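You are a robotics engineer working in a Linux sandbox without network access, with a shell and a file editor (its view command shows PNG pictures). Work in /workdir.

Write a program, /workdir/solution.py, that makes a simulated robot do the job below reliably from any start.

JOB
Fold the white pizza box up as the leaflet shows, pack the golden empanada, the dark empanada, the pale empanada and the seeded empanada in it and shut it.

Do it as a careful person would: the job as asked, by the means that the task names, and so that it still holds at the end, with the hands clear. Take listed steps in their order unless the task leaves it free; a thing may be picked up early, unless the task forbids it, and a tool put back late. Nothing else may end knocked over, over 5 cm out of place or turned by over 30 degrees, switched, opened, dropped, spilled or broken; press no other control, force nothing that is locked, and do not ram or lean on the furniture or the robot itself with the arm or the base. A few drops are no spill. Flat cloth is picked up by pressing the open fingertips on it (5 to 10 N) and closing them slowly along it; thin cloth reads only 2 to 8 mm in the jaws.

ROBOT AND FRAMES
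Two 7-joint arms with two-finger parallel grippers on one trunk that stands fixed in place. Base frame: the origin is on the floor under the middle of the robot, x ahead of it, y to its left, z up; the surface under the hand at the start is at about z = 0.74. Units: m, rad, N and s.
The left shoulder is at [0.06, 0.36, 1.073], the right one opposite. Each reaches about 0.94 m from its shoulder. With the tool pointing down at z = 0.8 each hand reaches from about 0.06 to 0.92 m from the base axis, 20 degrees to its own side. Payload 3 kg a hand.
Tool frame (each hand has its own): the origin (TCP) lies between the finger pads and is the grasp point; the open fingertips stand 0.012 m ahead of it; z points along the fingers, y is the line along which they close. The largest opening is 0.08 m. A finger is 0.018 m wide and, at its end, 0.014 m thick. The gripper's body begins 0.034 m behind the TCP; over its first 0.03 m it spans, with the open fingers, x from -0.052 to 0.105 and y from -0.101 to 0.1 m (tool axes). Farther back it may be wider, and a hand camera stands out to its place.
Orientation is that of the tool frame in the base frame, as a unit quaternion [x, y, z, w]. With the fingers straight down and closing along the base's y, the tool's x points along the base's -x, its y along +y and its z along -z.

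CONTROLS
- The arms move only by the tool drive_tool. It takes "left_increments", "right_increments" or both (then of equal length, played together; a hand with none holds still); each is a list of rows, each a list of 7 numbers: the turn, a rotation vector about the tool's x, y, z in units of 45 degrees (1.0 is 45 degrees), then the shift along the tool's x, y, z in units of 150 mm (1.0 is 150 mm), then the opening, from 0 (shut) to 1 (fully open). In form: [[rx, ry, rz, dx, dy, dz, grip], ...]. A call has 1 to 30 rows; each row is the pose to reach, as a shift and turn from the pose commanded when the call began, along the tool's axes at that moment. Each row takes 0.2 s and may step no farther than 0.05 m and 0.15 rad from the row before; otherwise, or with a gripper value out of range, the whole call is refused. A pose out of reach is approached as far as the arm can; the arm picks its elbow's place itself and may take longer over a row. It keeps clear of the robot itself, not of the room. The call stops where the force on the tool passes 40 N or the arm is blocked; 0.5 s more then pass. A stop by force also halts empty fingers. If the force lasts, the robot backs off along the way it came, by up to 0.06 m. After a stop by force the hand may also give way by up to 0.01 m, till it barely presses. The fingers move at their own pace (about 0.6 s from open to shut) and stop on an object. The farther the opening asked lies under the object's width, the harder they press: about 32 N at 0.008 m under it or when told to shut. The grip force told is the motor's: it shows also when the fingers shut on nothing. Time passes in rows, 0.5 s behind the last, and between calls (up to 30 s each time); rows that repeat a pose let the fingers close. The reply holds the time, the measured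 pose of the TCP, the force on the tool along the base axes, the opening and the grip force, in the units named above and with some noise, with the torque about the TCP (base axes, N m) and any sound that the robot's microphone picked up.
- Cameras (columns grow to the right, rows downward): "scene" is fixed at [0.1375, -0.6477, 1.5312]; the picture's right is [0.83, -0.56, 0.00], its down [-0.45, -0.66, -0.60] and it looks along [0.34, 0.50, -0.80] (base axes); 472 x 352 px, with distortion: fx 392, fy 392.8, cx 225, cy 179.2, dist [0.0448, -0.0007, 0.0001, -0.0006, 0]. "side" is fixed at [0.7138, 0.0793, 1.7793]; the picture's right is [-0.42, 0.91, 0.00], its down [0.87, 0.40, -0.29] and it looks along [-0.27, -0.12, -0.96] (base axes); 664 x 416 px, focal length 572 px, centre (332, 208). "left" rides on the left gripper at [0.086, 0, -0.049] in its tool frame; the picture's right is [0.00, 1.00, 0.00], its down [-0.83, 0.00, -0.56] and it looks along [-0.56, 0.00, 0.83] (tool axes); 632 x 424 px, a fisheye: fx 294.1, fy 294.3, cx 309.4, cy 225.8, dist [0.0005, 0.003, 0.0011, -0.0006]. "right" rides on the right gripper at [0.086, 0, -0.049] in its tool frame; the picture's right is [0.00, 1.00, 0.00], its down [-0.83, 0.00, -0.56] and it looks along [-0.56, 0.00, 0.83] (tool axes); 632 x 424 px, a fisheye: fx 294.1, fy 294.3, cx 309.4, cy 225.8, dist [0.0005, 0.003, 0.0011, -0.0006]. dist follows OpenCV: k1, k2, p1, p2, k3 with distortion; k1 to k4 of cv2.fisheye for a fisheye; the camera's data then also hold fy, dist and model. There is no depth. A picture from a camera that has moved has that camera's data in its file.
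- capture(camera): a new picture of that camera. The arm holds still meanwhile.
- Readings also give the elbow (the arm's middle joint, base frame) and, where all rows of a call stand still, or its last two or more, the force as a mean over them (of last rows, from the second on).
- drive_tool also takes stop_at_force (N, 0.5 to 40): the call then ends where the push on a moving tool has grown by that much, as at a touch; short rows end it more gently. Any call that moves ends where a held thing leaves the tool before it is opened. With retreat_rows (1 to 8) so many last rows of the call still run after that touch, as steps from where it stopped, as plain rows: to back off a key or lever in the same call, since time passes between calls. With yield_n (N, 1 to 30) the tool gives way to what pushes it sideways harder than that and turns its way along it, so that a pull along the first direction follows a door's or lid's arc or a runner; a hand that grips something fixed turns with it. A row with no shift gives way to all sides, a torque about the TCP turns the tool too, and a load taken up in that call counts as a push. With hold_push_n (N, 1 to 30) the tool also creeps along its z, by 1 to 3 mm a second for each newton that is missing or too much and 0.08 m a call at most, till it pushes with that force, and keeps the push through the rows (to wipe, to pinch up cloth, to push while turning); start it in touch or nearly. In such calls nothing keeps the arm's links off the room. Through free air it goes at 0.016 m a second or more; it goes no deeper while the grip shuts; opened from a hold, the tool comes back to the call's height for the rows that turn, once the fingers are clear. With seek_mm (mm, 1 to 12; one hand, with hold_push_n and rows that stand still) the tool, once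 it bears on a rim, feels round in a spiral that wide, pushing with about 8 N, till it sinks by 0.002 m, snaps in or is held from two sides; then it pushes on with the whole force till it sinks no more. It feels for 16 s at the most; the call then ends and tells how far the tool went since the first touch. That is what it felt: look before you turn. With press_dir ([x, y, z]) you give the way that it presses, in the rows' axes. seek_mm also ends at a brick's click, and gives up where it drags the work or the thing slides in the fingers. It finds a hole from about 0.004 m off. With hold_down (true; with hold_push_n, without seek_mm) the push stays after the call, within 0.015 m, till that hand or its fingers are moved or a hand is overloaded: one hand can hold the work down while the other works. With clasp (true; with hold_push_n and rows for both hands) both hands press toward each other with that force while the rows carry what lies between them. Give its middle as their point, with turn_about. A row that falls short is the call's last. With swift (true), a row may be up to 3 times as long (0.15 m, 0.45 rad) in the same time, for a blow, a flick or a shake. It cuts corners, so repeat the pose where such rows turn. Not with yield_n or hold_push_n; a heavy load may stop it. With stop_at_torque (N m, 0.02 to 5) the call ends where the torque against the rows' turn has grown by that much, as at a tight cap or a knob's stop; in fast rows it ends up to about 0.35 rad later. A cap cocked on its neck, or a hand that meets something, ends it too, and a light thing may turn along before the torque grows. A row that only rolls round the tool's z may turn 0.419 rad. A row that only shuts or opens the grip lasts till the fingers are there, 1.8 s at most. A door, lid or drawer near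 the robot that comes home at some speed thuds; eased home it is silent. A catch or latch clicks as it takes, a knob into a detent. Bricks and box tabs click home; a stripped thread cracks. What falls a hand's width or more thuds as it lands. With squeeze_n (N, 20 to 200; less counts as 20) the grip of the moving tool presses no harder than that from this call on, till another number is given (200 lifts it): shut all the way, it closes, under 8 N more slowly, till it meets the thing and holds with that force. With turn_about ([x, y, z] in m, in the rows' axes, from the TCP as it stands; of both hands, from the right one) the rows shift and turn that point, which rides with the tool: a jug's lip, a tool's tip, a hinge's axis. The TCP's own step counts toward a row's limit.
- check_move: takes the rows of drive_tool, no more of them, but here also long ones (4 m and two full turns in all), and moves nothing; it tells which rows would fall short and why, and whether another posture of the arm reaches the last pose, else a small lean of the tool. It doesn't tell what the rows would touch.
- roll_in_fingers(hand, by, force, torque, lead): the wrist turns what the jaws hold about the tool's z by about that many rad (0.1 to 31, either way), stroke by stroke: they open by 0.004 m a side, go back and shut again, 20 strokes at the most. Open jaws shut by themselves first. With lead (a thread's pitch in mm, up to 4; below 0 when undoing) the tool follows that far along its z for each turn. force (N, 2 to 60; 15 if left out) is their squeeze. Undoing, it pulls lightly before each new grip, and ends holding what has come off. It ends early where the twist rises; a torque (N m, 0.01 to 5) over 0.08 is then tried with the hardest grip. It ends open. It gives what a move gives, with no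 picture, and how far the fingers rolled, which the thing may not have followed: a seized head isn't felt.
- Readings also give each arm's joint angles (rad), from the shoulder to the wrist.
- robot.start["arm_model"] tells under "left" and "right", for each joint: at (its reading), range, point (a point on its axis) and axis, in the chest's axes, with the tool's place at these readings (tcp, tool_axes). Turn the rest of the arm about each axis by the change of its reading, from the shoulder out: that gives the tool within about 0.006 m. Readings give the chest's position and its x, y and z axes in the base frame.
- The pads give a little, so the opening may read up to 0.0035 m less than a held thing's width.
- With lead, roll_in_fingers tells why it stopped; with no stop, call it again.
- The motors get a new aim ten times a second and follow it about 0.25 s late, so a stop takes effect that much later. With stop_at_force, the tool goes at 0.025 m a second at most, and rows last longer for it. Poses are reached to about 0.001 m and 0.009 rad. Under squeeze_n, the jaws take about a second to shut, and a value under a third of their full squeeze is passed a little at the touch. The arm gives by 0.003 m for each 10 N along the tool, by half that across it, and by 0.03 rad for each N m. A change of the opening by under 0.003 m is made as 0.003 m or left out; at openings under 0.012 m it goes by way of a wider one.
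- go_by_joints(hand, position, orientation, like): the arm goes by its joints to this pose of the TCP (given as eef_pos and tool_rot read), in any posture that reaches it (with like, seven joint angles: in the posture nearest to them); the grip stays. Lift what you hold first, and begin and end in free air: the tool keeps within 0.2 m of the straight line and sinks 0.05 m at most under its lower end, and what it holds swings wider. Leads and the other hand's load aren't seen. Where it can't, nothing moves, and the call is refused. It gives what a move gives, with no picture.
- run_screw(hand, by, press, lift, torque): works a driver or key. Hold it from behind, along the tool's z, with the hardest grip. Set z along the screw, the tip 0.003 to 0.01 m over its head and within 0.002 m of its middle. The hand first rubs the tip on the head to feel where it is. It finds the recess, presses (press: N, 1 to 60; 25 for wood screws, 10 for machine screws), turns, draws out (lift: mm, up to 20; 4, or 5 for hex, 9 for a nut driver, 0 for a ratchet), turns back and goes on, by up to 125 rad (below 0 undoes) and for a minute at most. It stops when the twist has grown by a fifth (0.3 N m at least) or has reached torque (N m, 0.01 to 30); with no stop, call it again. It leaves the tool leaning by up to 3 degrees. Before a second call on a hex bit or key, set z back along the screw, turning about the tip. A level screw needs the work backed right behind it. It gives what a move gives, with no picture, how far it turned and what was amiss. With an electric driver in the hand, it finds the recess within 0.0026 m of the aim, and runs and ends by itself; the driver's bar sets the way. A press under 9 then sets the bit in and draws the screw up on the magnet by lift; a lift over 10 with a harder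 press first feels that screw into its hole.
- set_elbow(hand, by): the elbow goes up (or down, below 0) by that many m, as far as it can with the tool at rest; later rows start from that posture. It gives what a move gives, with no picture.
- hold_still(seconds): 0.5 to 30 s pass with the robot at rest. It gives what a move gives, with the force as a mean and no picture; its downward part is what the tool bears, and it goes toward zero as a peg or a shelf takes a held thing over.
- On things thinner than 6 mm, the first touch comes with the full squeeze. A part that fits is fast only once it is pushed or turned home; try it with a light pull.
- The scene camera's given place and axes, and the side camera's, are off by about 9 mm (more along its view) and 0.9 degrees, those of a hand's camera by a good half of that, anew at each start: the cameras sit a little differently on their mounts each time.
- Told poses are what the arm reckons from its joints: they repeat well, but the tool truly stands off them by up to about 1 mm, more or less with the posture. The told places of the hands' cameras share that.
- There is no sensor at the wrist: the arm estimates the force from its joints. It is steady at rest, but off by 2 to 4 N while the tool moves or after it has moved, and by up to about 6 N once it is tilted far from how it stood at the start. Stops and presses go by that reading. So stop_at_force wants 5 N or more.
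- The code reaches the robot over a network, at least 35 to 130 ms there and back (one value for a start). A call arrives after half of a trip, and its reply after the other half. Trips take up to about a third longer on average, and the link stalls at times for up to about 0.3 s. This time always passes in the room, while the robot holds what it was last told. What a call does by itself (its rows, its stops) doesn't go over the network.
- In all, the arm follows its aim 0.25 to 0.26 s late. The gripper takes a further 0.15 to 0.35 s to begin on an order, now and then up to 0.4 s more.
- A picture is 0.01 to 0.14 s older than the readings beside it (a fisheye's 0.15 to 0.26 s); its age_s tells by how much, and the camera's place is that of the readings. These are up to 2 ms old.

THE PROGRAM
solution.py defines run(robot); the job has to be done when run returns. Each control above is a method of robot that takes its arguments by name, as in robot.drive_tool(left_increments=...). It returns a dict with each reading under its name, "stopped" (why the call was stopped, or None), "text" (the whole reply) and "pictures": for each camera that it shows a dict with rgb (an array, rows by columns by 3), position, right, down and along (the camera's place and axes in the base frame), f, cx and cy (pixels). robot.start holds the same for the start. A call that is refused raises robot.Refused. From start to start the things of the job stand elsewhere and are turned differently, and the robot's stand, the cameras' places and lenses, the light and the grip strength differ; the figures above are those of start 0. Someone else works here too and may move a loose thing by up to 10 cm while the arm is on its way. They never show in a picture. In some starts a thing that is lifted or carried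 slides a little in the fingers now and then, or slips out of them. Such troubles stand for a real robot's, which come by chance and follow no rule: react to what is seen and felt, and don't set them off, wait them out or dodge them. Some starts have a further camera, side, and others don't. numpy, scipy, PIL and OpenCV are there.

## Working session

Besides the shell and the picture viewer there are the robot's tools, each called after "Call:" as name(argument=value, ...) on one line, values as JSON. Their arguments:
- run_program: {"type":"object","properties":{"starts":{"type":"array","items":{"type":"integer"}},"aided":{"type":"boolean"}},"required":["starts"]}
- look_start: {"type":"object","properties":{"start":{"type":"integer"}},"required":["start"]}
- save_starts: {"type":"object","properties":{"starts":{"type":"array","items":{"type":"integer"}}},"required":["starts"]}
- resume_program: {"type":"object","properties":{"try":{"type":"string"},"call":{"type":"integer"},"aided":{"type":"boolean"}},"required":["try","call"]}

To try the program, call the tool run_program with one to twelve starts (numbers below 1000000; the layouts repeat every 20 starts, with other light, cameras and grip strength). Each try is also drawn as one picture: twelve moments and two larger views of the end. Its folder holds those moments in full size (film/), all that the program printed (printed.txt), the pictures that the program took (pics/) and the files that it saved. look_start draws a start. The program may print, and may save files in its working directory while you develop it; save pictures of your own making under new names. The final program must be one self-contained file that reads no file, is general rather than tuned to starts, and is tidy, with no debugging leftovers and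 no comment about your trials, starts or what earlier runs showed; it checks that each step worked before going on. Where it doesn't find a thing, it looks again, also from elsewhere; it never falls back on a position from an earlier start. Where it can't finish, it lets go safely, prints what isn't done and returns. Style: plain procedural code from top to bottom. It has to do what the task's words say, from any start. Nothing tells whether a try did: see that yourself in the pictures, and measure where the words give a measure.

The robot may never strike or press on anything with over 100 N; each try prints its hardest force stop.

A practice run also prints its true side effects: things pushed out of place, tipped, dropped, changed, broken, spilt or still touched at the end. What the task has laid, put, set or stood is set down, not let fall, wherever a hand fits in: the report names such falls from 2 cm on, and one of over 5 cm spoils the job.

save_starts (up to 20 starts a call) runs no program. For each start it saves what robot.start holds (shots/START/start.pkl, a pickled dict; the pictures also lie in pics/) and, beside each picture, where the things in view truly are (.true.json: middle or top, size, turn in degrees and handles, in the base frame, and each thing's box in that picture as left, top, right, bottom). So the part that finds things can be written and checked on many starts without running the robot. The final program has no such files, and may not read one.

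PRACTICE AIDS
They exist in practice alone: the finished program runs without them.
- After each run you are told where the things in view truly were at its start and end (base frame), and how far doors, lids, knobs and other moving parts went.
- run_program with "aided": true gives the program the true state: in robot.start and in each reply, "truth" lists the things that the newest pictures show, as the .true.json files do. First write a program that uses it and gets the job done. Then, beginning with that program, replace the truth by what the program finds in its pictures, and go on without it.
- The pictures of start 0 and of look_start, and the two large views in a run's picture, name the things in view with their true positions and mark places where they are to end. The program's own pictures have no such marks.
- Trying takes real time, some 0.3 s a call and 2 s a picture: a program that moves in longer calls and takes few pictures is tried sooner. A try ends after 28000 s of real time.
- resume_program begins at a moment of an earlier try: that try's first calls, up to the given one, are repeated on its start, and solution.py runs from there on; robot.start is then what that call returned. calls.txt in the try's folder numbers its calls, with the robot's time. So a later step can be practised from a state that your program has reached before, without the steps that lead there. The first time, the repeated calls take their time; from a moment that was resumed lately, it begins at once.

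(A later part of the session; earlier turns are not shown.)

```bash
cd /workdir; ls; wc -l src/*; cat src/a_head.py src/b_move.py src/c_model.py
```

```text
dv.py
exp.py
feas.py
kin.py
lay.pkl
lib0.py
lib1.py
pics
runs
s1.txt
s2.txt
s3.py
shots
solution.py
src
srch.py
start0
t1.py
v
vt.py
   36 src/a_head.py
  162 src/b_move.py
   70 src/c_model.py
  215 src/d_see.py
   16 src/dev_survey.py
   86 src/e_plan.py
  222 src/g_fold.py
   82 src/h_lid.py
  889 total
"""Fold the pizza box as the leaflet shows, pack the four empanadas and shut the lid.

Lengths are in m and angles in degrees. The box frame lies on the table under the middle of the
box's floor: Y runs toward the lid, X toward the side wall that is to face the robot.
"""
from types import SimpleNamespace

import cv2
import numpy as np
from scipy.optimize import least_squares
from scipy.spatial.transform import Rotation

TABLE = 0.74
CARD = 0.003
WALL_TOP = 0.055
X, Y, Z = np.eye(3)
HANDS = ('left', 'right')
SHOULDER = {'left': np.array([0.06, 0.36]), 'right': np.array([0.06, -0.36])}
PARK = {'left': np.array([0.40, 0.36, 1.04]), 'right': np.array([0.44, -0.55, 1.04])}
CAMERA = np.array([0.086, 0, -0.049])
TIP = 0.012
FINGER = 0.014
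HALF_FINGER = 0.009
OPEN = 0.08
STIFFNESS = 2700
STAND_EDGE = 0.163
LEAFLET_WIDTH = 0.42
LEAFLET_SLOPE = 1.37
BOARD_TOP = 0.014
BOARD = np.array([(x * 0.08, y * 0.13, BOARD_TOP) for x, y in ((1, 1), (-1, 1), (-1, -1), (1, -1))])

S = SimpleNamespace()


class Trouble(Exception):
    """A step did not go as planned."""


# ---------------------------------------------------------------- frames and motion

def turn(axis, degrees):
    return Rotation.from_rotvec(np.asarray(axis) * np.radians(degrees)).as_matrix()


def wrap(degrees):
    return (degrees + 180) % 360 - 180


def heading(vector):
    return np.degrees(np.arctan2(vector[1], vector[0]))


def posture(yaw=0, pitch=0, roll=0):
    """Fingers down, the camera toward yaw; pitch leans the hand toward its camera, roll toward its y."""
    return turn(Z, yaw) @ np.diag([1.0, -1, -1]) @ turn(Y, -pitch) @ turn(X, roll)


def box_axes():
    return turn(Z, S.box[2])


def to_base(point):
    return np.array([S.box[0], S.box[1], TABLE]) + np.asarray(point, float) @ box_axes().T


def to_box(point):
    return (np.asarray(point, float) - [S.box[0], S.box[1], TABLE]) @ box_axes()


def on_box(point, rotation, contact=(0, 0, TIP), opening=None):
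    """The tool pose that brings a point of the tool to a point of the box."""
    rotation = box_axes() @ rotation
    return to_base(point) - rotation @ contact, rotation, opening


def tool(hand):
    return np.array(S.reply[hand + '_eef_pos']), Rotation.from_quat(S.reply[hand + '_tool_rot']).as_matrix()


def tool_point(hand, contact):
    position, rotation = tool(hand)
    return to_box(position + rotation @ contact)


def force(hand):
    return np.array(S.reply[hand + '_ft_force']) @ box_axes()


def wait(seconds):
    S.reply = S.robot.hold_still(seconds=seconds)
    S.clicks += S.reply['text'].count('click')


def fill_in(paths, step):
    """Rows for each hand that run through its poses (position, rotation, opening) in step with the other."""
    rows = {hand: [S.aim[hand]] for hand in paths}
    for poses in zip(*paths.values()):
        legs = {}
        for hand, pose in zip(paths, poses):
            start = rows[hand][-1]
            end = [old if new is None else new for old, new in zip(start, pose)]
            legs[hand] = start, end, Rotation.from_matrix(start[1].T @ end[1]).as_rotvec()
        count = max(max(np.linalg.norm(end[0] - start[0]) / step, np.linalg.norm(spin) / 0.14)
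                    for start, end, spin in legs.values())
        count = max(1, int(np.ceil(count - 1e-6)))
        for hand, (start, end, spin) in legs.items():
            rows[hand] += [(start[0] + (end[0] - start[0]) * share,
                            start[1] @ Rotation.from_rotvec(spin * share).as_matrix(), end[2])
                           for share in np.arange(1, count + 1) / count]
    return {hand: poses[1:] for hand, poses in rows.items()}


def increment(origin, pose):
    spin = Rotation.from_matrix(origin[1].T @ pose[1]).as_rotvec() / np.radians(45)
    shift = (pose[0] - origin[0]) @ origin[1] / 0.15
    return [float(value) for value in (*spin, *shift, np.clip(pose[2] / OPEN, 0, 1))]


def drive(paths, step=0.04, **options):
    """Move the hands through their poses; None in a pose keeps that part. Returns why it stopped, if it did."""
    rows = fill_in(paths, step)
    for first in range(0, len(next(iter(rows.values()))), 30):
        part = {hand: poses[first:first + 30] for hand, poses in rows.items()}
        S.reply = S.robot.drive_tool(**options, **{
            hand + '_increments': [increment(S.aim[hand], pose) for pose in poses] for hand, poses in part.items()})
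        S.clicks += S.reply['text'].count('click')
        for hand, poses in part.items():
            short = S.reply['stopped'] or hand + ' hand out of reach' in S.reply['text']
            S.aim[hand] = (*tool(hand), poses[-1][2]) if short else poses[-1]
        if S.reply['stopped']:
            return S.reply['stopped']
    return None


def move(hand, *poses, step=0.04, **options):
    stopped = drive({hand: poses}, step, **options)
    if stopped:
        raise Trouble(f'the {hand} hand was stopped: {stopped}')


def shifted(hand, offset):
    """The hand's aim, shifted along the box's axes."""
    return S.aim[hand][0] + box_axes() @ offset, None, None


def grip(hand, opening):
    move(hand, (None, None, opening))


def reach(hand, *poses, step=0.04, **options):
    """A move through free air that has to arrive."""
    goal = fill_in({hand: poses}, 1)[hand][-1]
    for attempt in range(3):
        move(hand, *poses, step=step, **options)
        position, rotation = tool(hand)
        if (np.linalg.norm(position - goal[0]) < 0.0025
                and Rotation.from_matrix(rotation.T @ goal[1]).magnitude() < 0.025):
            return
        wait(0.5)
        S.aim[hand], poses = (*tool(hand), goal[2]), (goal,)
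    raise Trouble(f'the {hand} hand does not reach its place')


def wrist_angle(hand, position, rotation):
    """The camera's heading, counted on the side of the wrist's dead zone that the wrist can turn through."""
    side = 1 if hand == 'left' else -1
    radial = heading(position[:2] - SHOULDER[hand])
    return radial + side * ((side * (heading(rotation[:, 0]) - radial) + 42) % 360 - 42)


def rise(hand, height):
    """Straight up, till the fingertips are that high over the table."""
    position, rotation = tool(hand)
    S.aim[hand] = S.aim[hand] if np.linalg.norm(S.aim[hand][0] - position) < 0.02 else (position, rotation, S.aim[hand][2])
    if position[2] < TABLE + height + TIP - 0.003:
        move(hand, (np.array([*S.aim[hand][0][:2], TABLE + height + TIP]), None, None))


def fly(hand, pose, height=0.13):
    """Up, across and down to a pose; the wrist turns the way that its range allows."""
    rise(hand, height)
    start, end = S.aim[hand], np.array([*pose[0][:2], max(pose[0][2], TABLE + height + TIP)])
    first, last = wrist_angle(hand, *start[:2]), wrist_angle(hand, end, pose[1])
    lean = Rotation.from_matrix(start[1].T @ turn(Z, first - last) @ pose[1]).as_rotvec()
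    path = [(start[0] + (end - start[0]) * share,
             turn(Z, (last - first) * share) @ start[1] @ Rotation.from_rotvec(lean * share).as_matrix(), pose[2])
            for share in (0.25, 0.5, 0.75, 1, 1)]
    reach(hand, *path, pose)


def park(hand, height=0.13):
    fly(hand, (PARK[hand], posture(180), None), height)


def viewpoint(place, height, yaw=180, pitch=-22):
    """The tool pose that holds the hand's camera that high over a place on the table."""
    rotation = posture(yaw, pitch)
    return np.array([place[0], place[1], TABLE + height]) - rotation @ CAMERA, rotation, OPEN


# ---------------------------------------------------------------- the box's shape

def both_halves(half):
    return half + [(-x, y) for x, y in half[::-1]]


def cut_out():
    """Each panel of the flat blank: what it hangs on, its crease (a point, the way across it), its outline."""
    panels = {
        'floor': (None, (0, 0), (0, 0), both_halves([(0.1015, -0.0916), (0.1015, 0.0916)])),
        'front': ('floor', (0, -0.0916), (0, -1), both_halves([(0.1025, -0.1426), (0.1025, -0.0916)])),
        'top': ('front', (0, -0.1426), (0, -1), both_halves([(0.099, -0.1494), (0.099, -0.1426)])),
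        'inner': ('top', (0, -0.1494), (0, -1), both_halves([
            (0.039, -0.1977), (0.039, -0.2003), (0.072, -0.2003), (0.072, -0.1977), (0.0955, -0.1977), (0.0985, -0.1494)])),
        'back': ('floor', (0, 0.0916), (0, 1), both_halves([(0.101, 0.0916), (0.101, 0.1425)])),
        'lid': ('back', (0, 0.1425), (0, 1), both_halves([(0.097, 0.1425), (0.097, 0.3155)])),
        'flap': ('lid', (0, 0.3155), (0, 1), both_halves([(0.0918, 0.3155), (0.0803, 0.359)]))}
    wall = [(0.1015, -0.088), (0.1523, -0.088), (0.1523, 0.088), (0.1015, 0.088)]
    ear = [(0.1045, 0.088), (0.1503, 0.088), (0.1503, 0.1285), (0.1405, 0.1475), (0.1045, 0.1475)]
    wing = [(0.097, 0.1497), (0.113, 0.156), (0.1255, 0.170), (0.1397, 0.1965), (0.1397, 0.2925), (0.097, 0.3085)]
    for side, s in SIDES.items():
        panels[side + ' wall'] = 'floor', (s * 0.1015, 0), (s, 0), [(s * x, y) for x, y in wall]
        panels[side + ' wing'] = 'lid', (s * 0.097, 0), (s, 0), [(s * x, y) for x, y in wing]
        for end, e in ENDS.items():
            panels[f'{side} {end} ear'] = side + ' wall', (0, e * 0.088), (0, e), [(s * x, e * y) for x, y in ear]
    return {name: SimpleNamespace(parent=parent, crease=np.array([*crease, CARD / 2]), out=np.array([*out, 0.0]),
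                                  outline=np.array([(*corner, CARD / 2) for corner in outline]))
            for name, (parent, crease, out, outline) in panels.items()}


SIDES = {'near': 1, 'far': -1}
ENDS = {'front': -1, 'back': 1}
PANELS = cut_out()


def folded(angles):
    """The turn and the shift that take each panel from the flat blank to where these crease angles put it."""
    places = {None: (np.eye(3), np.zeros(3))}
    for name, panel in PANELS.items():
        rotation, shift = places[panel.parent]
        bend = turn(np.cross(panel.out, Z), angles.get(name, 0))
        places[name] = rotation @ bend, shift + rotation @ (panel.crease - bend @ panel.crease)
    return places


def sides_of(outline):
    """Start, end and outward direction of each side of an outline, but for the tiny ones."""
    for start, end in zip(outline, np.roll(outline, -1, axis=0)):
        if np.linalg.norm(end - start) > 0.005:
            out = np.cross(end - start, Z) / np.linalg.norm(end - start)
            yield start, end, out * np.sign(out @ (start - outline.mean(0)))


def cut_edges():
    """The cut edges of the flat blank and its slots in short pieces: panel, middle, half the piece, outward direction."""
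    pieces = [('floor', np.array([s * x, -0.0841 - e * 0.0026, CARD / 2]), X * 0.007, Y * e)
              for s in (-1, 1) for x in (0.047, 0.065) for e in (-1, 1)]
    for name, panel in PANELS.items():
        creases = [other for other in PANELS.values() if other.parent == name or other is panel and panel.parent]
        for start, end, out in sides_of(panel.outline):
            if not any(np.abs((np.array([start, end]) - other.crease) @ other.out).max() < 1e-4 for other in creases):
                count = max(1, round(np.linalg.norm(end - start) / 0.018))
                pieces += [(name, start + (end - start) * (k + 0.5) / count, (end - start) * 0.4 / count, out)
                           for k in range(count)]
    return [np.array(column) for column in zip(*pieces)]


EDGES = cut_edges()
```

```bash
cd /workdir; cat src/d_see.py src/e_plan.py
```

```text
# ---------------------------------------------------------------- pictures

def take_in(hand, picture):
    gray = np.log(cv2.GaussianBlur(picture['rgb'].astype(np.float32).mean(2), (0, 0), 0.7) + 12)
    return SimpleNamespace(hand=hand, rgb=picture['rgb'], gray=gray, position=np.array(picture['position']),
                           axes=np.array([picture[key] for key in ('right', 'down', 'along')]).T,
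                           focus=np.array([picture['f'], picture['fy']]), dist=picture['dist'],
                           centre=np.array([picture['cx'], picture['cy']]))


def snap(hand):
    wait(0.5)
    return take_in(hand, S.robot.capture(camera=hand)['pictures'][hand])


def camera(view):
    """The camera's place and axes, with the measured error of its mount."""
    mount = S.mount[view.hand]
    return view.position + view.axes @ mount[:3], view.axes @ Rotation.from_rotvec(mount[3:]).as_matrix()


def project(view, points):
    position, axes = camera(view)
    rays = (points - position) @ axes
    radius = np.hypot(rays[..., 0], rays[..., 1]) + 1e-12
    angle = np.arctan2(radius, rays[..., 2])
    bent = angle * np.polyval([*view.dist[::-1], 1], angle ** 2)
    return view.centre + view.focus * rays[..., :2] * (bent / radius)[..., None]


def in_picture(view, pixels):
    """Inside the lens's circle and clear of the hand's own fingers."""
    u, v = np.moveaxis((pixels - view.centre) / view.focus, -1, 0)
    fingers = v > np.where(np.abs(u) < 0.33, 0.55, 0.25)
    return (np.hypot(u, v) < 1.02) & ~fingers & (pixels.min(-1) > 4)


def sample(image, pixels):
    pixels = pixels.astype(np.float32)
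    flat = cv2.remap(image, pixels.reshape(len(pixels), -1, 2), None, cv2.INTER_LINEAR, borderMode=cv2.BORDER_REPLICATE)
    return flat.reshape(pixels.shape[:-1] + image.shape[2:])


def from_above(view, image, corner, size, cell, height):
    """The picture laid out on a level plane: rows run along the base's x, columns along its y."""
    rows, columns = np.mgrid[:size[0], :size[1]]
    pixels = project(view, np.dstack([corner[0] + rows * cell, corner[1] + columns * cell, rows * 0 + TABLE + height]))
    return sample(image, pixels), in_picture(view, pixels)


def hidden(points, eye, places):
    """Which points of the box's frame a panel hides from the eye."""
    covered = np.zeros(len(points), bool)
    for name, panel in PANELS.items():
        rotation, shift = places[name]
        near, far = (points - shift) @ rotation - Z * CARD / 2, (eye - shift) @ rotation - Z * CARD / 2
        share = near[:, 2] / (near[:, 2] - far[2] + 1e-12)
        crossing = near + (far - near) * share[:, None]
        inside = np.all([(crossing - start) @ out < 0.001 for start, _, out in sides_of(panel.outline)], axis=0)
        covered |= inside & (share < 1) & (share * np.linalg.norm(far - near, axis=1) > 0.004)
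    return covered


def edges_seen(view, angles, panels=None):
    """The pieces of cut edge that the camera sees, in the box's frame."""
    places = folded(angles)
    names, middles, halves, outs = EDGES
    rotations = np.array([places[name][0] for name in names])
    middles = np.einsum('nij,nj->ni', rotations, middles) + [places[name][1] for name in names]
    halves, outs = np.einsum('nij,nj->ni', rotations, halves), np.einsum('nij,nj->ni', rotations, outs)
    eye = to_box(camera(view)[0])
    faces = rotations[:, :, 2] * np.sign(((eye - middles) * rotations[:, :, 2]).sum(1))[:, None]
    points = middles + faces * CARD / 2
    keep = ~hidden(points, eye, places) & in_picture(view, project(view, to_base(points)))
    keep &= np.isin(names, panels or names)
    return SimpleNamespace(names=names[keep], points=points[keep], halves=halves[keep], outs=outs[keep])


def steps_across(view, points, halves, outs, span):
    """How the brightness falls across each piece of edge, at each offset in pixels from its place."""
    pixels = project(view, points)
    along = project(view, points + halves) - pixels
    across = along[:, ::-1] * [1, -1] / (np.linalg.norm(along, axis=1)[:, None] + 1e-9)
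    across *= np.sign(((project(view, points + outs * 0.001) - pixels) * across).sum(1))[:, None]
    offsets = np.arange(-span - 1, span + 1.1, 0.5)
    grid = (pixels[:, None, None] + along[:, None, None] * np.linspace(-1, 1, 9)[:, None, None]
            + across[:, None, None] * offsets[:, None])
    profile = sample(view.gray, grid).mean(1)
    return pixels, across, offsets[2:-2], profile[:, :-4] - profile[:, 4:]


def find_steps(view, points, halves, outs, span):
    """Where each piece of edge shows in the picture, its direction across, and how much that can be trusted."""
    pixels, across, offsets, falls = steps_across(view, points, halves, outs, span)
    peaks = (falls[:, 1:-1] >= falls[:, :-2]) & (falls[:, 1:-1] > falls[:, 2:])
    merit = np.where(peaks, np.minimum(falls[:, 1:-1], 0.15), 0) / (1 + (offsets[1:-1] / span) ** 2)
    best = merit.argmax(1) + 1
    before, peak, after = (falls[np.arange(len(best)), best + k] for k in (-1, 0, 1))
    offset = offsets[best] + 0.25 * np.clip((before - after) / (before - 2 * peak + after - 1e-9), -2, 2)
    return pixels + across * offset[:, None], across, np.clip((peak - 0.015) / 0.04, 0, 1) * (merit.max(1) > 0)


def fit_box(views, spans=(8, 5, 3), mounts=()):
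    """Fit the box's place, and the mounts of the cameras named, to the edges. Returns the share that fit."""
    def apply(values):
        S.box = values[:3].copy()
        S.mount.update({hand: values[3 + 6 * k:9 + 6 * k].copy() for k, hand in enumerate(mounts)})

    def misses(values):
        apply(values)
        return np.concatenate([((project(view, to_base(seen.points)) - pixels) * across).sum(1) * trust
                               for view, seen, (pixels, across, trust) in found]
                              + [S.mount[hand] / np.repeat([0.01, 0.02], 3) for hand in mounts])

    for span in spans:
        found = [(view, seen, find_steps(view, to_base(seen.points), seen.halves @ box_axes().T,
                                         seen.outs @ box_axes().T, span))
                 for view in views for seen in [edges_seen(view, S.angles)] if len(seen.points)]
        if not found:
            return 0
        values = np.concatenate([S.box] + [S.mount[hand] for hand in mounts])
        fit = least_squares(misses, values, loss='cauchy', f_scale=span / 6, x_scale='jac')
        apply(fit.x)
    trust = np.concatenate([steps[2] for _, _, steps in found])
    S.fit = fit.fun[:len(trust)], trust, found
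    return np.mean((trust > 0.3) & (np.abs(fit.fun[:len(trust)]) < 1.2 * trust))


def search(view, points, outs, low, high, yaws, cell=0.004):
    """The place (x, y, yaw) between low and high where a shape's edges fit the picture best, bright side in."""
    margin = int(np.linalg.norm(points[:, :2], axis=1).max() / cell) + 2
    count = ((np.asarray(high) - low) / cell).astype(int) + 1
    levels, level_of = np.unique(np.round((points[:, 2] - CARD) / 0.012), return_inverse=True)
    maps = []
    for level in levels:
        gray, seen = from_above(view, view.gray, np.asarray(low) - margin * cell, 2 * (count + 2 * margin),
                                cell / 2, CARD + level * 0.012)
        slope = np.dstack(np.gradient(cv2.GaussianBlur(gray, (0, 0), 1)))
        slope *= (seen / (np.linalg.norm(slope, axis=2) + 0.012))[..., None]
        falls = np.array([cv2.blur(cv2.dilate(np.maximum(-slope @ turn(Z, way)[:2, 0], 0) ** 3, np.ones((5, 5))), (3, 3))
                          for way in range(0, 360, 15)])[:, ::2, ::2]
        maps.append(falls - falls.mean(0))
    best = -np.inf, None
    for yaw in yaws:
        cells = np.round(points @ turn(Z, yaw)[:2].T / cell).astype(int) + margin
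        ways = np.round((heading(outs.T) + yaw) / 15).astype(int) % 24
        score = sum(maps[level][way, row:row + count[0], column:column + count[1]]
                    for level, way, (row, column) in zip(level_of, ways, cells)) / len(points)
        if score.max() > best[0]:
            best = score.max(), np.array([*(low + cell * np.array(np.unravel_index(score.argmax(), score.shape))), yaw])
    return best


def along_sides(sides):
    """Points and outward directions along straight edges, each given as start, end and outward direction."""
    return (np.concatenate([np.linspace(start, end, 14)[1:-1] for start, end, _ in sides]),
            np.repeat([out for _, _, out in sides], 12, axis=0))


def find_leaflet(view):
    """The middle and the heading of the leaflet's foot; its own x runs up the slope."""
    foot, slope = Y * LEAFLET_WIDTH / 2, np.array([0.12, 0, 0.12 * LEAFLET_SLOPE])
    shape = along_sides([(-foot, foot, -X), (-foot, foot, -X), (foot, foot + slope, Y), (-foot, slope - foot, -Y)])
    return search(view, *shape, (0.5, -0.55), (0.98, 0.15), range(-40, 41, 2))


def find_board(view):
    points, outs = along_sides(list(sides_of(BOARD)))
    return search(view, points, -outs, (0.25, -0.1), (0.85, 0.55), range(0, 180, 3))


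def find_table_edge(view):
    """How far ahead the table begins: from there on the picture is grey."""
    colour, seen = from_above(view, view.rgb.astype(np.float32), (0.12, -0.7), (190, 450), 0.002, 0)
    ratio = colour / np.median(colour[160:][seen[160:]], axis=0)
    grey = (ratio.min(2) > 0.55) & (ratio.min(2) > 0.85 * ratio.max(2))
    bare = np.nonzero((grey & seen).sum(1) < 0.5 * seen.sum(1))[0]
    return 0.12 + 0.002 * (bare[-1] + 1) if len(bare) else 0.12


def half_moon(yaw, cell):
    """An empanada's outline as a filter: its inside counts for, a band around it against."""
    x, y, _ = np.moveaxis(np.dstack([*np.mgrid[-40:41, -40:41] * cell, np.zeros((81, 81))]) @ turn(Z, yaw), -1, 0)
    beyond = np.maximum((np.hypot(x / 0.0435, (y + 0.022) / 0.047) - 1) * 0.045, -0.022 - y)
    inside = np.clip(0.5 - beyond / cell, 0, 1)
    band = np.clip(0.5 - (beyond - 0.005) / cell, 0, 1) - inside
    return (inside / inside.sum() - 0.6 * band / band.sum()).astype(np.float32)


def find_empanadas(view, middle, extent, height=0.02):
    """The empanadas within that extent of a place: where each lies (x, y, yaw), its tint and how speckled it is."""
    cell = 0.0015
    count = int(2 * (extent + 0.06) / cell)
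    corner = np.asarray(middle[:2]) - count * cell / 2
    colour, _ = from_above(view, view.rgb.astype(np.float32), corner, (count, count), cell, height)
    pixels = view.rgb[40:260, 120:-120].reshape(-1, 3).astype(float)
    neutral = pixels[pixels.min(1) > np.maximum(0.76 * pixels.max(1), 0.3 * np.percentile(pixels, 90))]
    white = np.median(neutral / neutral.mean(1)[:, None], axis=0) * np.percentile(neutral.mean(1), 35)
    red, green, blue = np.moveaxis(colour / white, -1, 0)
    pastry = (np.clip((red - blue - 0.04) / 0.1, 0, 1) * np.clip((red - 0.62) / 0.16, 0, 1)).astype(np.float32)
    yaws = np.arange(0, 360, 4)
    scores = np.array([cv2.filter2D(pastry, -1, half_moon(yaw, cell), borderType=cv2.BORDER_CONSTANT) for yaw in yaws])
    found = []
    while scores.max() > 0.5 and len(found) < 6:
        turned, row, column = np.unravel_index(scores.argmax(), scores.shape)
        place = np.array([*(corner + cell * np.array([row, column])), yaws[turned]])
        spot = np.dstack([*np.mgrid[-0.02:0.02:0.001, -0.014:0.01:0.001], np.full((40, 24), TABLE + height + 0.012)])
        spot = project(view, spot @ turn(Z, place[2]).T + [*place[:2], 0])
        crust, shade = np.median(sample(view.rgb, spot) / white, axis=(0, 1)), sample(view.gray, spot)
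        found.append(SimpleNamespace(place=place, tint=crust[1] / crust[0], score=scores.max(),
                                     specks=np.percentile(cv2.medianBlur(shade, 5) - shade, 98)))
        scores[:, np.hypot(*(np.mgrid[:count, :count] - np.array([row, column])[:, None, None])) < 0.04 / cell] = 0
    return found


# ---------------------------------------------------------------- where to work

def stage(low, best, high, hands, borne, then=None):
    """Where the arms can do a step (x, y, yaw), how far the hands stick out, and what the table has to bear."""
    return SimpleNamespace(low=np.array(low), best=np.array(best), high=np.array(high), then=then,
                           hands=np.array(hands, float), borne=np.array([(*point, 0) for point in borne]))


STAGES = {
    'near wall': stage((0.40, -0.30, 140), (0.49, -0.20, 152), (0.58, -0.10, 162),
                       [(0.19, 0, 0)], [(0.145, 0), (0.04, 0.12)], 'far wall'),
    'far wall': stage((0.40, -0.30, 140), (0.49, -0.20, 152), (0.58, -0.10, 162),
                      [(-0.19, 0, 0), (-0.275, -0.03, 0.047), (-0.275, 0.03, 0.047)], [(0.08, 0), (0.04, 0.2)]),
    'near ears': stage((0.49, -0.30, 176), (0.52, -0.23, 182), (0.56, -0.12, 190),
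                       [(0, -0.24, 0.06)], [(0.1, -0.09), (0.1, 0.09)], 'far ears'),
    'far ears': stage((0.42, -0.29, 170), (0.50, -0.23, 180), (0.54, -0.12, 186),
                      [(-0.21, -0.13, 0.07), (-0.21, 0.13, 0.07), (0, -0.24, 0.06)],
                      [(0.1, -0.09), (0.1, 0.09)], 'front'),
    'front': stage((0.42, -0.37, 166), (0.49, -0.27, 180), (0.56, -0.15, 190),
                   [(0, -0.28, 0), (-0.03, -0.34, 0.04), (0.03, -0.34, 0.04)],
                   [(0.07, -0.09), (0.07, 0.09), (0, -0.2)]),
    'near wing': stage((0.48, -0.16, 140), (0.54, -0.07, 154), (0.61, 0.02, 164),
                       [(0.175, 0.215, 0), (0.185, 0.215, 0.03)], [(0.135, 0.215)], 'far wing'),
    'far wing': stage((0.48, -0.16, 140), (0.54, -0.07, 154), (0.61, 0.02, 164),
                      [(-0.175, 0.215, 0), (-0.262, 0.185, 0.047), (-0.262, 0.245, 0.047)], [(0.07, 0.215)]),
    'lid': stage((0.44, -0.17, 178), (0.50, -0.08, 184), (0.56, 0.0, 192),
                 [(0, 0.48, 0), (-0.2, 0.26, 0.07), (0, -0.11, 0)],
                 [(0.1, -0.09), (0.1, 0.09), (0.04, 0.35)])}


def in_frame(points, place):
    return (points - [place[0], place[1], 0]) @ turn(Z, place[2])


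def cramp(xs, ys, yaw, points, borne):
    """For each x and y of the box: how far its points lack room, and how far the borne ones lack the table."""
    origins = np.stack(np.meshgrid(xs, ys, [0], indexing='ij'), -1)
    points, borne = origins + points @ turn(Z, yaw).T, origins + borne @ turn(Z, yaw).T
    u, v, z = np.moveaxis(in_frame(points, S.leaflet), -1, 0)
    leaflet = np.maximum((z - u * LEAFLET_SLOPE) / np.hypot(1, LEAFLET_SLOPE), np.abs(v) - LEAFLET_WIDTH / 2)
    u, v, z = np.moveaxis(in_frame(points, S.board), -1, 0)
    board = np.maximum(np.maximum(np.abs(u) - BOARD[0, 0], np.abs(v) - BOARD[0, 1]), z - 0.035)
    stand = np.maximum(points[..., 0] - STAND_EDGE, z - 0.02)
    return sum(weight * np.maximum(wanted - room.min(-1), 0) for weight, wanted, room in (
        (3, 0.016, leaflet), (2, 0.018, board), (1, 0.008, stand), (1, 0.015, borne[..., 0] - S.table_edge)))


def card_points():
    places = folded(S.angles)
    return np.array([places[name][0] @ point + places[name][1] for name, panel in PANELS.items()
                     for point in (*panel.outline, *EDGES[1][EDGES[0] == name][::2])])


def place_for(name):
    """Where the box should lie for a step, and if it can be for the next one; None if it does as well where it is."""
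    def lack(step, xs, ys, yaws):
        return np.dstack([cramp(xs, ys, yaw, np.vstack([card, step.hands]), step.borne) for yaw in yaws])

    step, card = STAGES[name], card_points()
    grid = [np.arange(low, high + 1e-6, pace) for low, high, pace in zip(step.low, step.high, (0.005, 0.01, 2))]
    places, lacks = np.stack(np.meshgrid(*grid, indexing='ij'), -1), lack(step, *grid)
    cost = 300 * lacks + (((places - step.best) / (step.high - step.low)) ** 2).sum(-1)
    best = np.argmin(cost + 30 * lack(STAGES[step.then], *grid) if step.then else cost)
    here, slack = np.array([*S.box[:2], S.box[2] % 360]), np.array([0.006, 0.01, 2.5])
    if (np.all((here > step.low - slack) & (here < step.high + slack))
            and lack(step, *here[:, None]).item() < lacks.flat[best] + 0.014):
        return None
    return places.reshape(-1, 3)[best]


def way_to(goal):
    """Places from here to the goal that keep the card off the other things."""
    points, borne = card_points(), np.array([(0.0, 0, 0)])
    change = np.array([*(goal - S.box)[:2], wrap(goal[2] - S.box[2])])
    count = int(max(np.linalg.norm(change[:2]) / 0.03, abs(change[2]) / 7.5)) + 1
    detours = np.arange(-0.12, 0.121, 0.004)
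    way = [S.box.copy()]
    for k in range(1, count):
        x, y, yaw = S.box + change * k / count
        cost = cramp(x + detours, y + detours, yaw, points, borne) + 4 * (detours[:, None] ** 2 + detours ** 2) ** 1.5
        cost += ((x + detours[:, None] - way[-1][0]) ** 2 + (y + detours - way[-1][1]) ** 2) * 2
        row, column = np.unravel_index(cost.argmin(), cost.shape)
        way.append(np.array([x + detours[row], y + detours[column], yaw]))
    return np.array(way + [S.box + change])
```

```bash
cd /workdir; cat src/g_fold.py src/h_lid.py; cat src/dev_survey.py; cat vt.py
```

```text
# ---------------------------------------------------------------- holding and sliding the box

def hover(hand, point, rotation, contact=(0, 0, TIP), opening=0):
    fly(hand, on_box((point[0], point[1], max(point[2] + 0.02, 0.075)), rotation, contact, opening), ceiling())


def come_down(hand, point, rotation, contact=(0, 0, TIP)):
    move(hand, on_box(point, rotation, contact), stop_at_force=10)


def press(hand, point, rotation, contact, newtons):
    """Come down on the card and press on it with about that force."""
    come_down(hand, point + Z * 0.005, rotation, contact)
    free = force(hand)[2]
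    move(hand, shifted(hand, -Z * (0.005 + 0.7 * newtons / STIFFNESS)), step=0.003)
    for _ in range(4):
        lack = newtons - (force(hand)[2] - free)
        if lack < max(0.15 * newtons, 1.5):
            return
        move(hand, shifted(hand, -Z * min(lack / STIFFNESS, 0.004)))
    raise Trouble(f'the {hand} hand feels no card under it')


def holding(hand, point, yaw, pitch, newtons, opening=0):
    """How a hand that leans out of the other's way holds the box down."""
    return SimpleNamespace(hand=hand, point=np.array(point), rotation=posture(yaw, pitch), newtons=newtons,
                           contact=np.array([HALF_FINGER * np.sign(pitch), 0, TIP]), opening=opening)


def other(hand):
    return HANDS[hand == 'left']


def take_places(holder, point, rotation, contact=(0, 0, TIP), opening=0):
    """One hand holds the box down; the other waits over a point and sees that the box is where it was."""
    for hand in ('right', 'left'):
        if hand == holder.hand:
            hover(hand, holder.point, holder.rotation, holder.contact, holder.opening)
        else:
            hover(hand, point, rotation, contact, opening)
    press(holder.hand, holder.point, holder.rotation, holder.contact, holder.newtons)
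    check_box(other(holder.hand))


def let_go():
    """Both hands come away from the box, the left one to its parking place."""
    for hand in HANDS:
        width = S.reply[hand + '_width']
        if width > 0.002 and S.aim[hand][2] < width - 0.0015:
            drive({hand: [(None, None, width + 0.016)]})
    for hand in sorted(HANDS, key=lambda hand: -tool(hand)[0][2]):
        rise(hand, ceiling())
    park('left', ceiling())


def slide(way):
    """Slide the box along a way, or its first part, with the fingertips of both hands pressed on it."""
    way = way[np.abs(way[:, 2] - way[0, 2]) < 55]
    if max(S.angles.values()) < 20:
        twist = 180 - (way[0, 2] + way[-1, 2]) / 2
        points = {hand: turn(Z, twist) @ (s * 0.045, -s * 0.118, CARD) for hand, s in zip(HANDS, (1, -1))}
    else:
        twist = 0
        front = (0, -0.088, WALL_TOP) if S.angles['inner'] > 80 else (0, -0.07 if S.angles['front'] > 5 else -0.12, CARD)
        points = {'left': np.array(front), 'right': np.array((-0.04, 0.2, CARD))}
    take_places(holding('left', points['left'], twist, 0, 6), points['right'], posture(twist))
    press('right', points['right'], posture(twist), Z * TIP, 6)
    grips = {hand: (to_box(S.aim[hand][0]), box_axes().T @ S.aim[hand][1]) for hand in HANDS}
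    paths = {hand: [] for hand in HANDS}
    for S.box in way[1:]:
        for hand in HANDS:
            paths[hand].append(on_box(*grips[hand], contact=(0, 0, 0)))
    if drive(paths, step=0.014):
        raise Trouble('the box does not slide')


# ---------------------------------------------------------------- folding

FOLDS = {
    'near wall': (0, -90, holding('right', (-0.055, 0, CARD), 0, -40, 26)),
    'far wall': (0, 90, holding('left', (0.038, 0, CARD), 0, 20, 26)),
    'near wing': (0.215, -90, holding('right', (-0.05, 0.215, CARD), 0, -40, 26)),
    'far wing': (0.215, 90, holding('left', (0.038, 0.215, CARD), 0, 20, 26)),
    'flap': (0, 0, holding('left', (0, 0.185, CARD), -90, 22, 26))}


def lift_edge(hand, crease, out, length, rotation, contact, newtons, angle):
    """Press a finger's back against the edge of a lying panel and take it up along its arc. Returns the crease as felt."""
    def spot(beyond, height):
        return on_box(crease + out * (length + beyond) + Z * height, rotation, contact)

    press(hand, crease + out * (length - 0.012) + Z * CARD, rotation, contact, 8)
    top = tool_point(hand, contact)[2]
    height = top - 0.0016
    move(hand, spot(-0.012, top + 0.004), spot(0.006, top + 0.004), spot(0.006, height), step=0.006)
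    for _ in range(3):
        miss = height - tool_point(hand, contact)[2]
        if abs(miss) < 0.00025:
            break
        move(hand, shifted(hand, Z * miss))
    free = force(hand) @ out
    if drive({hand: [shifted(hand, -out * 0.012)], other(hand): [shifted(other(hand), out * 0.003)]}, step=0.004):
        raise Trouble('the finger is stopped short of the edge')
    for _ in range(4):
        push = force(hand) @ out - free
        if push > newtons - 1.5:
            break
        move(hand, shifted(hand, -out * min(0.004, (newtons - push) / 1200)))
    else:
        raise Trouble('the finger finds no edge')
    felt = tool_point(hand, contact) * [1, 1, 0] - out * length
    radius = length - (to_box(tool(hand)[0]) - to_box(S.aim[hand][0])) @ out
    move(hand, *(shifted(hand, radius * (out * (np.cos(a) - 1) + Z * np.sin(a)))
                 for a in np.radians(np.arange(5, angle + 1, 5))))
    return felt


def fold_up(name, angle):
    """Fold a wall, a wing or the flap over to that angle and hold it there, so that it springs back upright."""
    place, yaw, holder = FOLDS[name]
    hand, panel, rotation, rest = other(holder.hand), PANELS[name], posture(yaw), S.angles[name]
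    out, crease = panel.out, panel.crease * [1, 1, 0] + Y * place
    length = ((panel.outline - panel.crease) @ out).max()
    back = np.array([0, FINGER, TIP])

    def on_face(degrees, opening=None):
        """The fingertip on the panel's outer face. Past upright the fingers open, which keeps the hands apart."""
        radius, (sine, cosine) = length - 0.011, (np.sin(np.radians(degrees)), np.cos(np.radians(degrees)))
        opening = opening or min(OPEN, max(0, -2.4 * radius * cosine))
        point = crease + out * (radius * cosine + CARD / 2 * sine) + Z * (radius * sine + CARD / 2 * (1 - cosine))
        return on_box(point, rotation, back + Y * opening / 2, opening)

    def on_edge(degrees, beyond):
        sine, cosine = np.sin(np.radians(degrees)), np.cos(np.radians(degrees))
        return crease + out * (length * cosine + beyond) + Z * max(length * sine - 0.008, 0.002)

    if rest < 6:
        take_places(holder, crease + out * (length - 0.012), rotation, back)
        crease = lift_edge(hand, crease, out, length, rotation, back, 12, 65)
    else:
        take_places(holder, on_edge(min(rest, 90), 0.012), rotation, back)
        come_down(hand, on_edge(min(rest, 90), 0.012), rotation, back)
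        move(hand, *(on_box(on_edge(degrees, -0.002), rotation, back) for degrees in np.arange(min(rest, 65), 66, 5)))
    move(hand, *map(on_face, np.repeat((85, *np.linspace(99, angle, 7)), 2)), step=0.006)
    wait(8)
    move(hand, *(on_face(degrees, S.aim[hand][2]) for degrees in np.arange(angle - 10, 0.6 * angle - 18, -10)))
    S.angles[name] = S.spring * angle


def fold_ear(name, angle):
    """Take an ear by its faces and turn it about its crease; hold it there, so that it springs back square."""
    side, end, _ = name.split()
    s, e = SIDES[side], ENDS[end]
    holder = (holding('right', (0, 0.135, CARD), -90, -40, 20, OPEN) if end == 'front' else
              holding('left', (0, -0.135, CARD), -90, 25, 20, OPEN))
    hand, rest = other(holder.hand), S.angles[name]
    lean = turn(Y, s * (90 - S.angles[side + ' wall']))
    crease = PANELS[side + ' wall'].crease + Y * e * 0.088 + lean @ Z * 0.027
    yaw = -90 if end == 'front' or side == 'near' else 90

    def on_ear(degrees):
        swing = lean @ turn(Z, s * e * degrees)
        return crease + swing @ Y * e * 0.044, swing @ posture(yaw)

    take_places(holder, *on_ear(rest), opening=0.04)
    come_down(hand, *on_ear(rest))
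    grip(hand, 0.005)
    move(hand, *(on_box(*on_ear(degrees)) for degrees in np.linspace(rest, angle, 24)[1:]))
    wait(8)
    S.angles[name] = S.spring * angle
    for degrees in np.linspace(angle, 0.6 * angle - 5, 4)[1:]:
        drive({hand: [on_box(*on_ear(degrees + k)) for k in (14, 7, 0)]})
    grip(hand, 0.02)


def over_front(y, z, roll, opening, touch):
    """The left hand across the front wall, with its inner finger's back or pad, or its outer finger's pad, at a point."""
    offset = {'back': -opening / 2 - FINGER, 'pad': -opening / 2, 'outer pad': opening / 2}[touch]
    return on_box((0, y, z), posture(0, 0, roll), (0, offset, TIP), opening)


def fold_front():
    """Raise the front wall, roll its top and the inner wall over the ears, and pinch the tabs to their slots."""
    crease, length, back = PANELS['front'].crease * [1, 1, 0], 0.106, np.array([0, -FINGER, TIP])
    holder = holding('right', (0, 0.086, CARD), -90, -50, 24, 0.032)
    take_places(holder, crease - Y * (length - 0.012), posture(), back)
    if S.angles['front'] < 12:
        crease = lift_edge('left', crease, -Y, length, posture(), back, 8, 70)
        wait(3)
        move('left', *(on_box(crease + (length + 0.004) * turn(X, -degrees) @ -Y + Z * 0.0015, posture(), back)
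                       for degrees in (60, 50)))
        move('left', shifted('left', Z * 0.04))
        S.angles['front'] = 27
    arc = []
    for degrees in (27, 35, 45, 55, 65, 75, 82, 88, 91):
        sine, cosine, overlap = np.sin(np.radians(degrees)), np.cos(np.radians(degrees)), 0.017 - degrees * 8e-5
        arc.append(over_front(-0.0916 - length * cosine - CARD / 2 * sine - overlap * 0.17 * (degrees < 80),
                              CARD / 2 + length * sine - overlap, 10, 0.045, 'back'))
    reach('left', over_front(-0.205, 0.11, 10, 0.045, 'back'))
    move('left', over_front(-0.2, 0.035, 10, 0.045, 'back'), stop_at_force=10)
    move('left', *arc, step=0.008)
    wait(6)
    S.angles.update(front=50, top=50, inner=35)
    for pose in ((-0.087, 0.095, 20, 0.045, 'back'), (-0.076, 0.092, 30, 0.045, 'back'), (-0.068, 0.085, 35, 0.045, 'back'),
                 (-0.077, 0.071, 35, 0.045, 'pad'), (-0.076, 0.064, 30, 0.045, 'pad'), (-0.075, 0.057, 20, 0.045, 'pad'),
                 (-0.074, 0.05, 10, 0.036, 'pad'), (-0.073, 0.04, 0, 0.03, 'pad'), (-0.073, 0.028, 0, 0.03, 'pad'),
                 (-0.073, 0.016, 0, 0.024, 'pad'), (-0.094, 0.015, 0, 0.016, 'outer pad')):
        move('left', over_front(*pose), step=0.008)
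    for roll in (0, 4, 8, 12, 8, 4, 0, -4, 0) * 3:
        move('left', (*over_front(-0.0933, 0.0175, roll, S.reply['left_width'], 'outer pad')[:2], 0), step=0.004)
        if roll == 0 and S.reply['left_width'] < 0.011:
            break
    else:
        raise Trouble('the inner wall does not go home')
    move('left', over_front(-0.103, 0.017, 0, 0.03, 'outer pad'))
    S.angles.update(front=90, top=81, inner=98)
    rise('left', 0.075)
    reach('left', on_box((0, -0.088, 0.075), posture(), opening=0))
    press('left', np.array((0, -0.088, WALL_TOP)), posture(), Z * TIP, 14)
    wait(2)


# ---------------------------------------------------------------- the lid

def lift_lid():
    """Take the lid by a wing and lift it, so that it stays far enough off the table for a finger."""
    def on_wing(degrees):
        return PANELS['back'].crease + turn(X, degrees) @ (-0.097, 0.168, 0.034), posture(90, -0.45 * degrees), (0, 0, 0)

    rest = S.angles['back'] + S.angles['lid']
    take_places(holding('left', (0, -0.09, WALL_TOP), -90, 20, 18), on_wing(rest)[0] + Z * 0.03, *on_wing(rest)[1:], 0.032)
    come_down('right', *on_wing(rest))
    grip('right', 0)
    if S.reply['right_width'] < 0.0015:
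        raise Trouble('the fingers missed the wing')
    move('right', *(on_box(*on_wing(degrees)) for degrees in np.linspace(rest, 64, 16)[1:]))
    wait(6)
    S.angles.update(back=19, lid=0)
    drive({'right': [on_box(*on_wing(degrees)) for degrees in np.linspace(64, 38, 6)[1:]]})
    grip('right', 0.032)
    move('right', shifted('right', (0, -0.03, 0.05)))


def on_lid(degrees):
    """The right hand's open fingers against the lid's outside, once back wall and lid have turned that far in all."""
    lean = np.interp(degrees, (0, 90, 160, 180), (32, 32, 30, 20))
    crease = PANELS['back'].crease + turn(X, min(degrees, 90)) @ Y * 0.0509
    if degrees < 90 - lean:
        radius, contact = 0.1745, (-HALF_FINGER, 0, -0.006)
    else:
        radius, contact = np.interp(degrees, (100, 135), (0.1565, 0.128)), (-HALF_FINGER, 0, TIP)
    if degrees > 180 - lean:
        radius, contact = radius - 2 * HALF_FINGER, (HALF_FINGER, 0, TIP)
    return crease + turn(X, degrees) @ (0, radius, -CARD / 2), posture(90, lean), contact


def sweep(first, last, **options):
    count = int(abs(last - first) / 4) + 2
    move('right', *(on_box(*on_lid(degrees)) for degrees in np.linspace(first, last, count)), **options)


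def get_under_lid(pitch):
    """Hold the box by its front wall and bring the right fingers under the lid's end. Returns where the sweep begins."""
    first = max(S.angles['back'] + S.angles['lid'] - 10, 9)
    point, rotation, contact = on_lid(first)
    outside = np.array((0, 0.36, point[2]))
    take_places(holding('left', (0, -0.09, WALL_TOP), -90, pitch, 13), outside, rotation, contact, OPEN)
    come_down('right', outside, rotation, contact)
    return first


def raise_back():
    """Stand the back wall up with the lid; let go, it sinks back part of the way."""
    sweep(get_under_lid(20), 92)
    wait(3)
    S.angles.update(back=35, lid=0)
    sweep(92, 22)
    move('right', shifted('right', Y * 0.05))


def shut_lid():
    """Turn the lid over, guide its flap in behind the front wall, and press it down."""
    def guide(y, z):
        return on_box((0, y, z), posture(-90, 42), (-HALF_FINGER, 0, TIP))

    sweep(get_under_lid(42), 144)
    move('left', shifted('left', (0, -0.005, 0.01)), guide(-0.108, 0.086))
    sweep(144, 160)
    move('left', guide(-0.074, 0.086), step=0.006)
    together = np.linspace(0, 1, 5)[1:]
    if drive({'left': [guide(-0.074 - 0.001 * share, 0.086 - 0.014 * share) for share in together],
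              'right': [on_box(*on_lid(160 + 7.5 * share)) for share in together]}):
        raise Trouble('the flap does not go in')
    move('left', guide(-0.115, 0.074), guide(-0.16, 0.14))
    sweep(167.5, 180, stop_at_force=15)
    free = force('right')[2]
    for degrees in (181.5, 183, 184.5):
        if force('right')[2] - free < 8:
            move('right', on_box(*on_lid(degrees)))
    wait(8)
    S.angles.update(back=90, lid=91)
    move('right', shifted('right', Z * 0.03), step=0.006)
import pickle
def run(robot):
    S.robot=robot; S.reply=robot.start; S.clicks=0; S.box=np.array([0.5,-0.2,180.])
    S.aim={h:(*tool(h),OPEN) for h in HANDS}; D=[]
    def shot(h,tag):
        wait(0.5); r=robot.capture(camera=h); D.append(dict(tag=tag,hand=h,pic=r['pictures'][h],truth=r.get('truth'),tool=tool(h),reply={k:v for k,v in S.reply.items() if k not in('pictures','truth','text')}))
    try:
        park('left',0.26)
        for i,(p,hh,yaw,pit) in enumerate((((0.44,-0.22),0.42,180,-22),((0.45,-0.22),0.42,180,0),((0.48,-0.34),0.36,270,-15),((0.48,-0.06),0.36,100,-15),((0.46,-0.2),0.24,180,-15))):
            fly('right',viewpoint(p,hh,yaw,pit),0.15); shot('right',f'r{i}')
        park('right',0.26)
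        for i,(p,hh,yaw,pit) in enumerate((((0.5,0.22),0.42,180,-22),((0.46,-0.1),0.40,180,-22),((0.48,-0.02),0.36,80,-15),((0.44,-0.2),0.36,230,-10),((0.46,-0.15),0.24,170,-15))):
            fly('left',viewpoint(p,hh,yaw,pit),0.15); shot('left',f'l{i}')
    except Trouble as e: print('TROUBLE',e,S.reply['text'][-300:])
    pickle.dump(D,open('data.pkl','wb'))
    import os; print(os.path.exists('/workdir/NOTES.md'),os.getcwd())
import pickle,sys,time
exec(''.join(open(f'/workdir/src/{n}.py').read() for n in ('a_head','b_move','c_model','d_see','e_plan')))
np.set_printoptions(precision=4,suppress=True,linewidth=200)
def truebox(truth):
    T={t['name'].replace('white pizza box','').strip() or 'box':t for t in truth}
    b=T['box']; a=np.radians(b['yaw']); c=np.array(b['centre'][:2])
    M={'front wall':(0,-.0916),'right side':(.1015,0),'left side':(-.1015,0),'back wall':(0,.0916)}
    A=np.array([(0,0)]+[M[k] for k in M if k in T],float); Q=np.array([c]+[T[k]['pivot'][:2] for k in M if k in T]); A0=A-A.mean(0);Q0=Q-Q.mean(0)
    if len(A)>=4: a=np.arctan2((A0[:,0]*Q0[:,1]-A0[:,1]*Q0[:,0]).sum(),(A0*Q0).sum())
    c=Q.mean(0)-turn(Z,np.degrees(a))[:2,:2]@A.mean(0)
    return np.r_[c,np.degrees(a)%360]
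def reset(): S.mount={h:np.zeros(6) for h in HANDS}; S.angles={}
```

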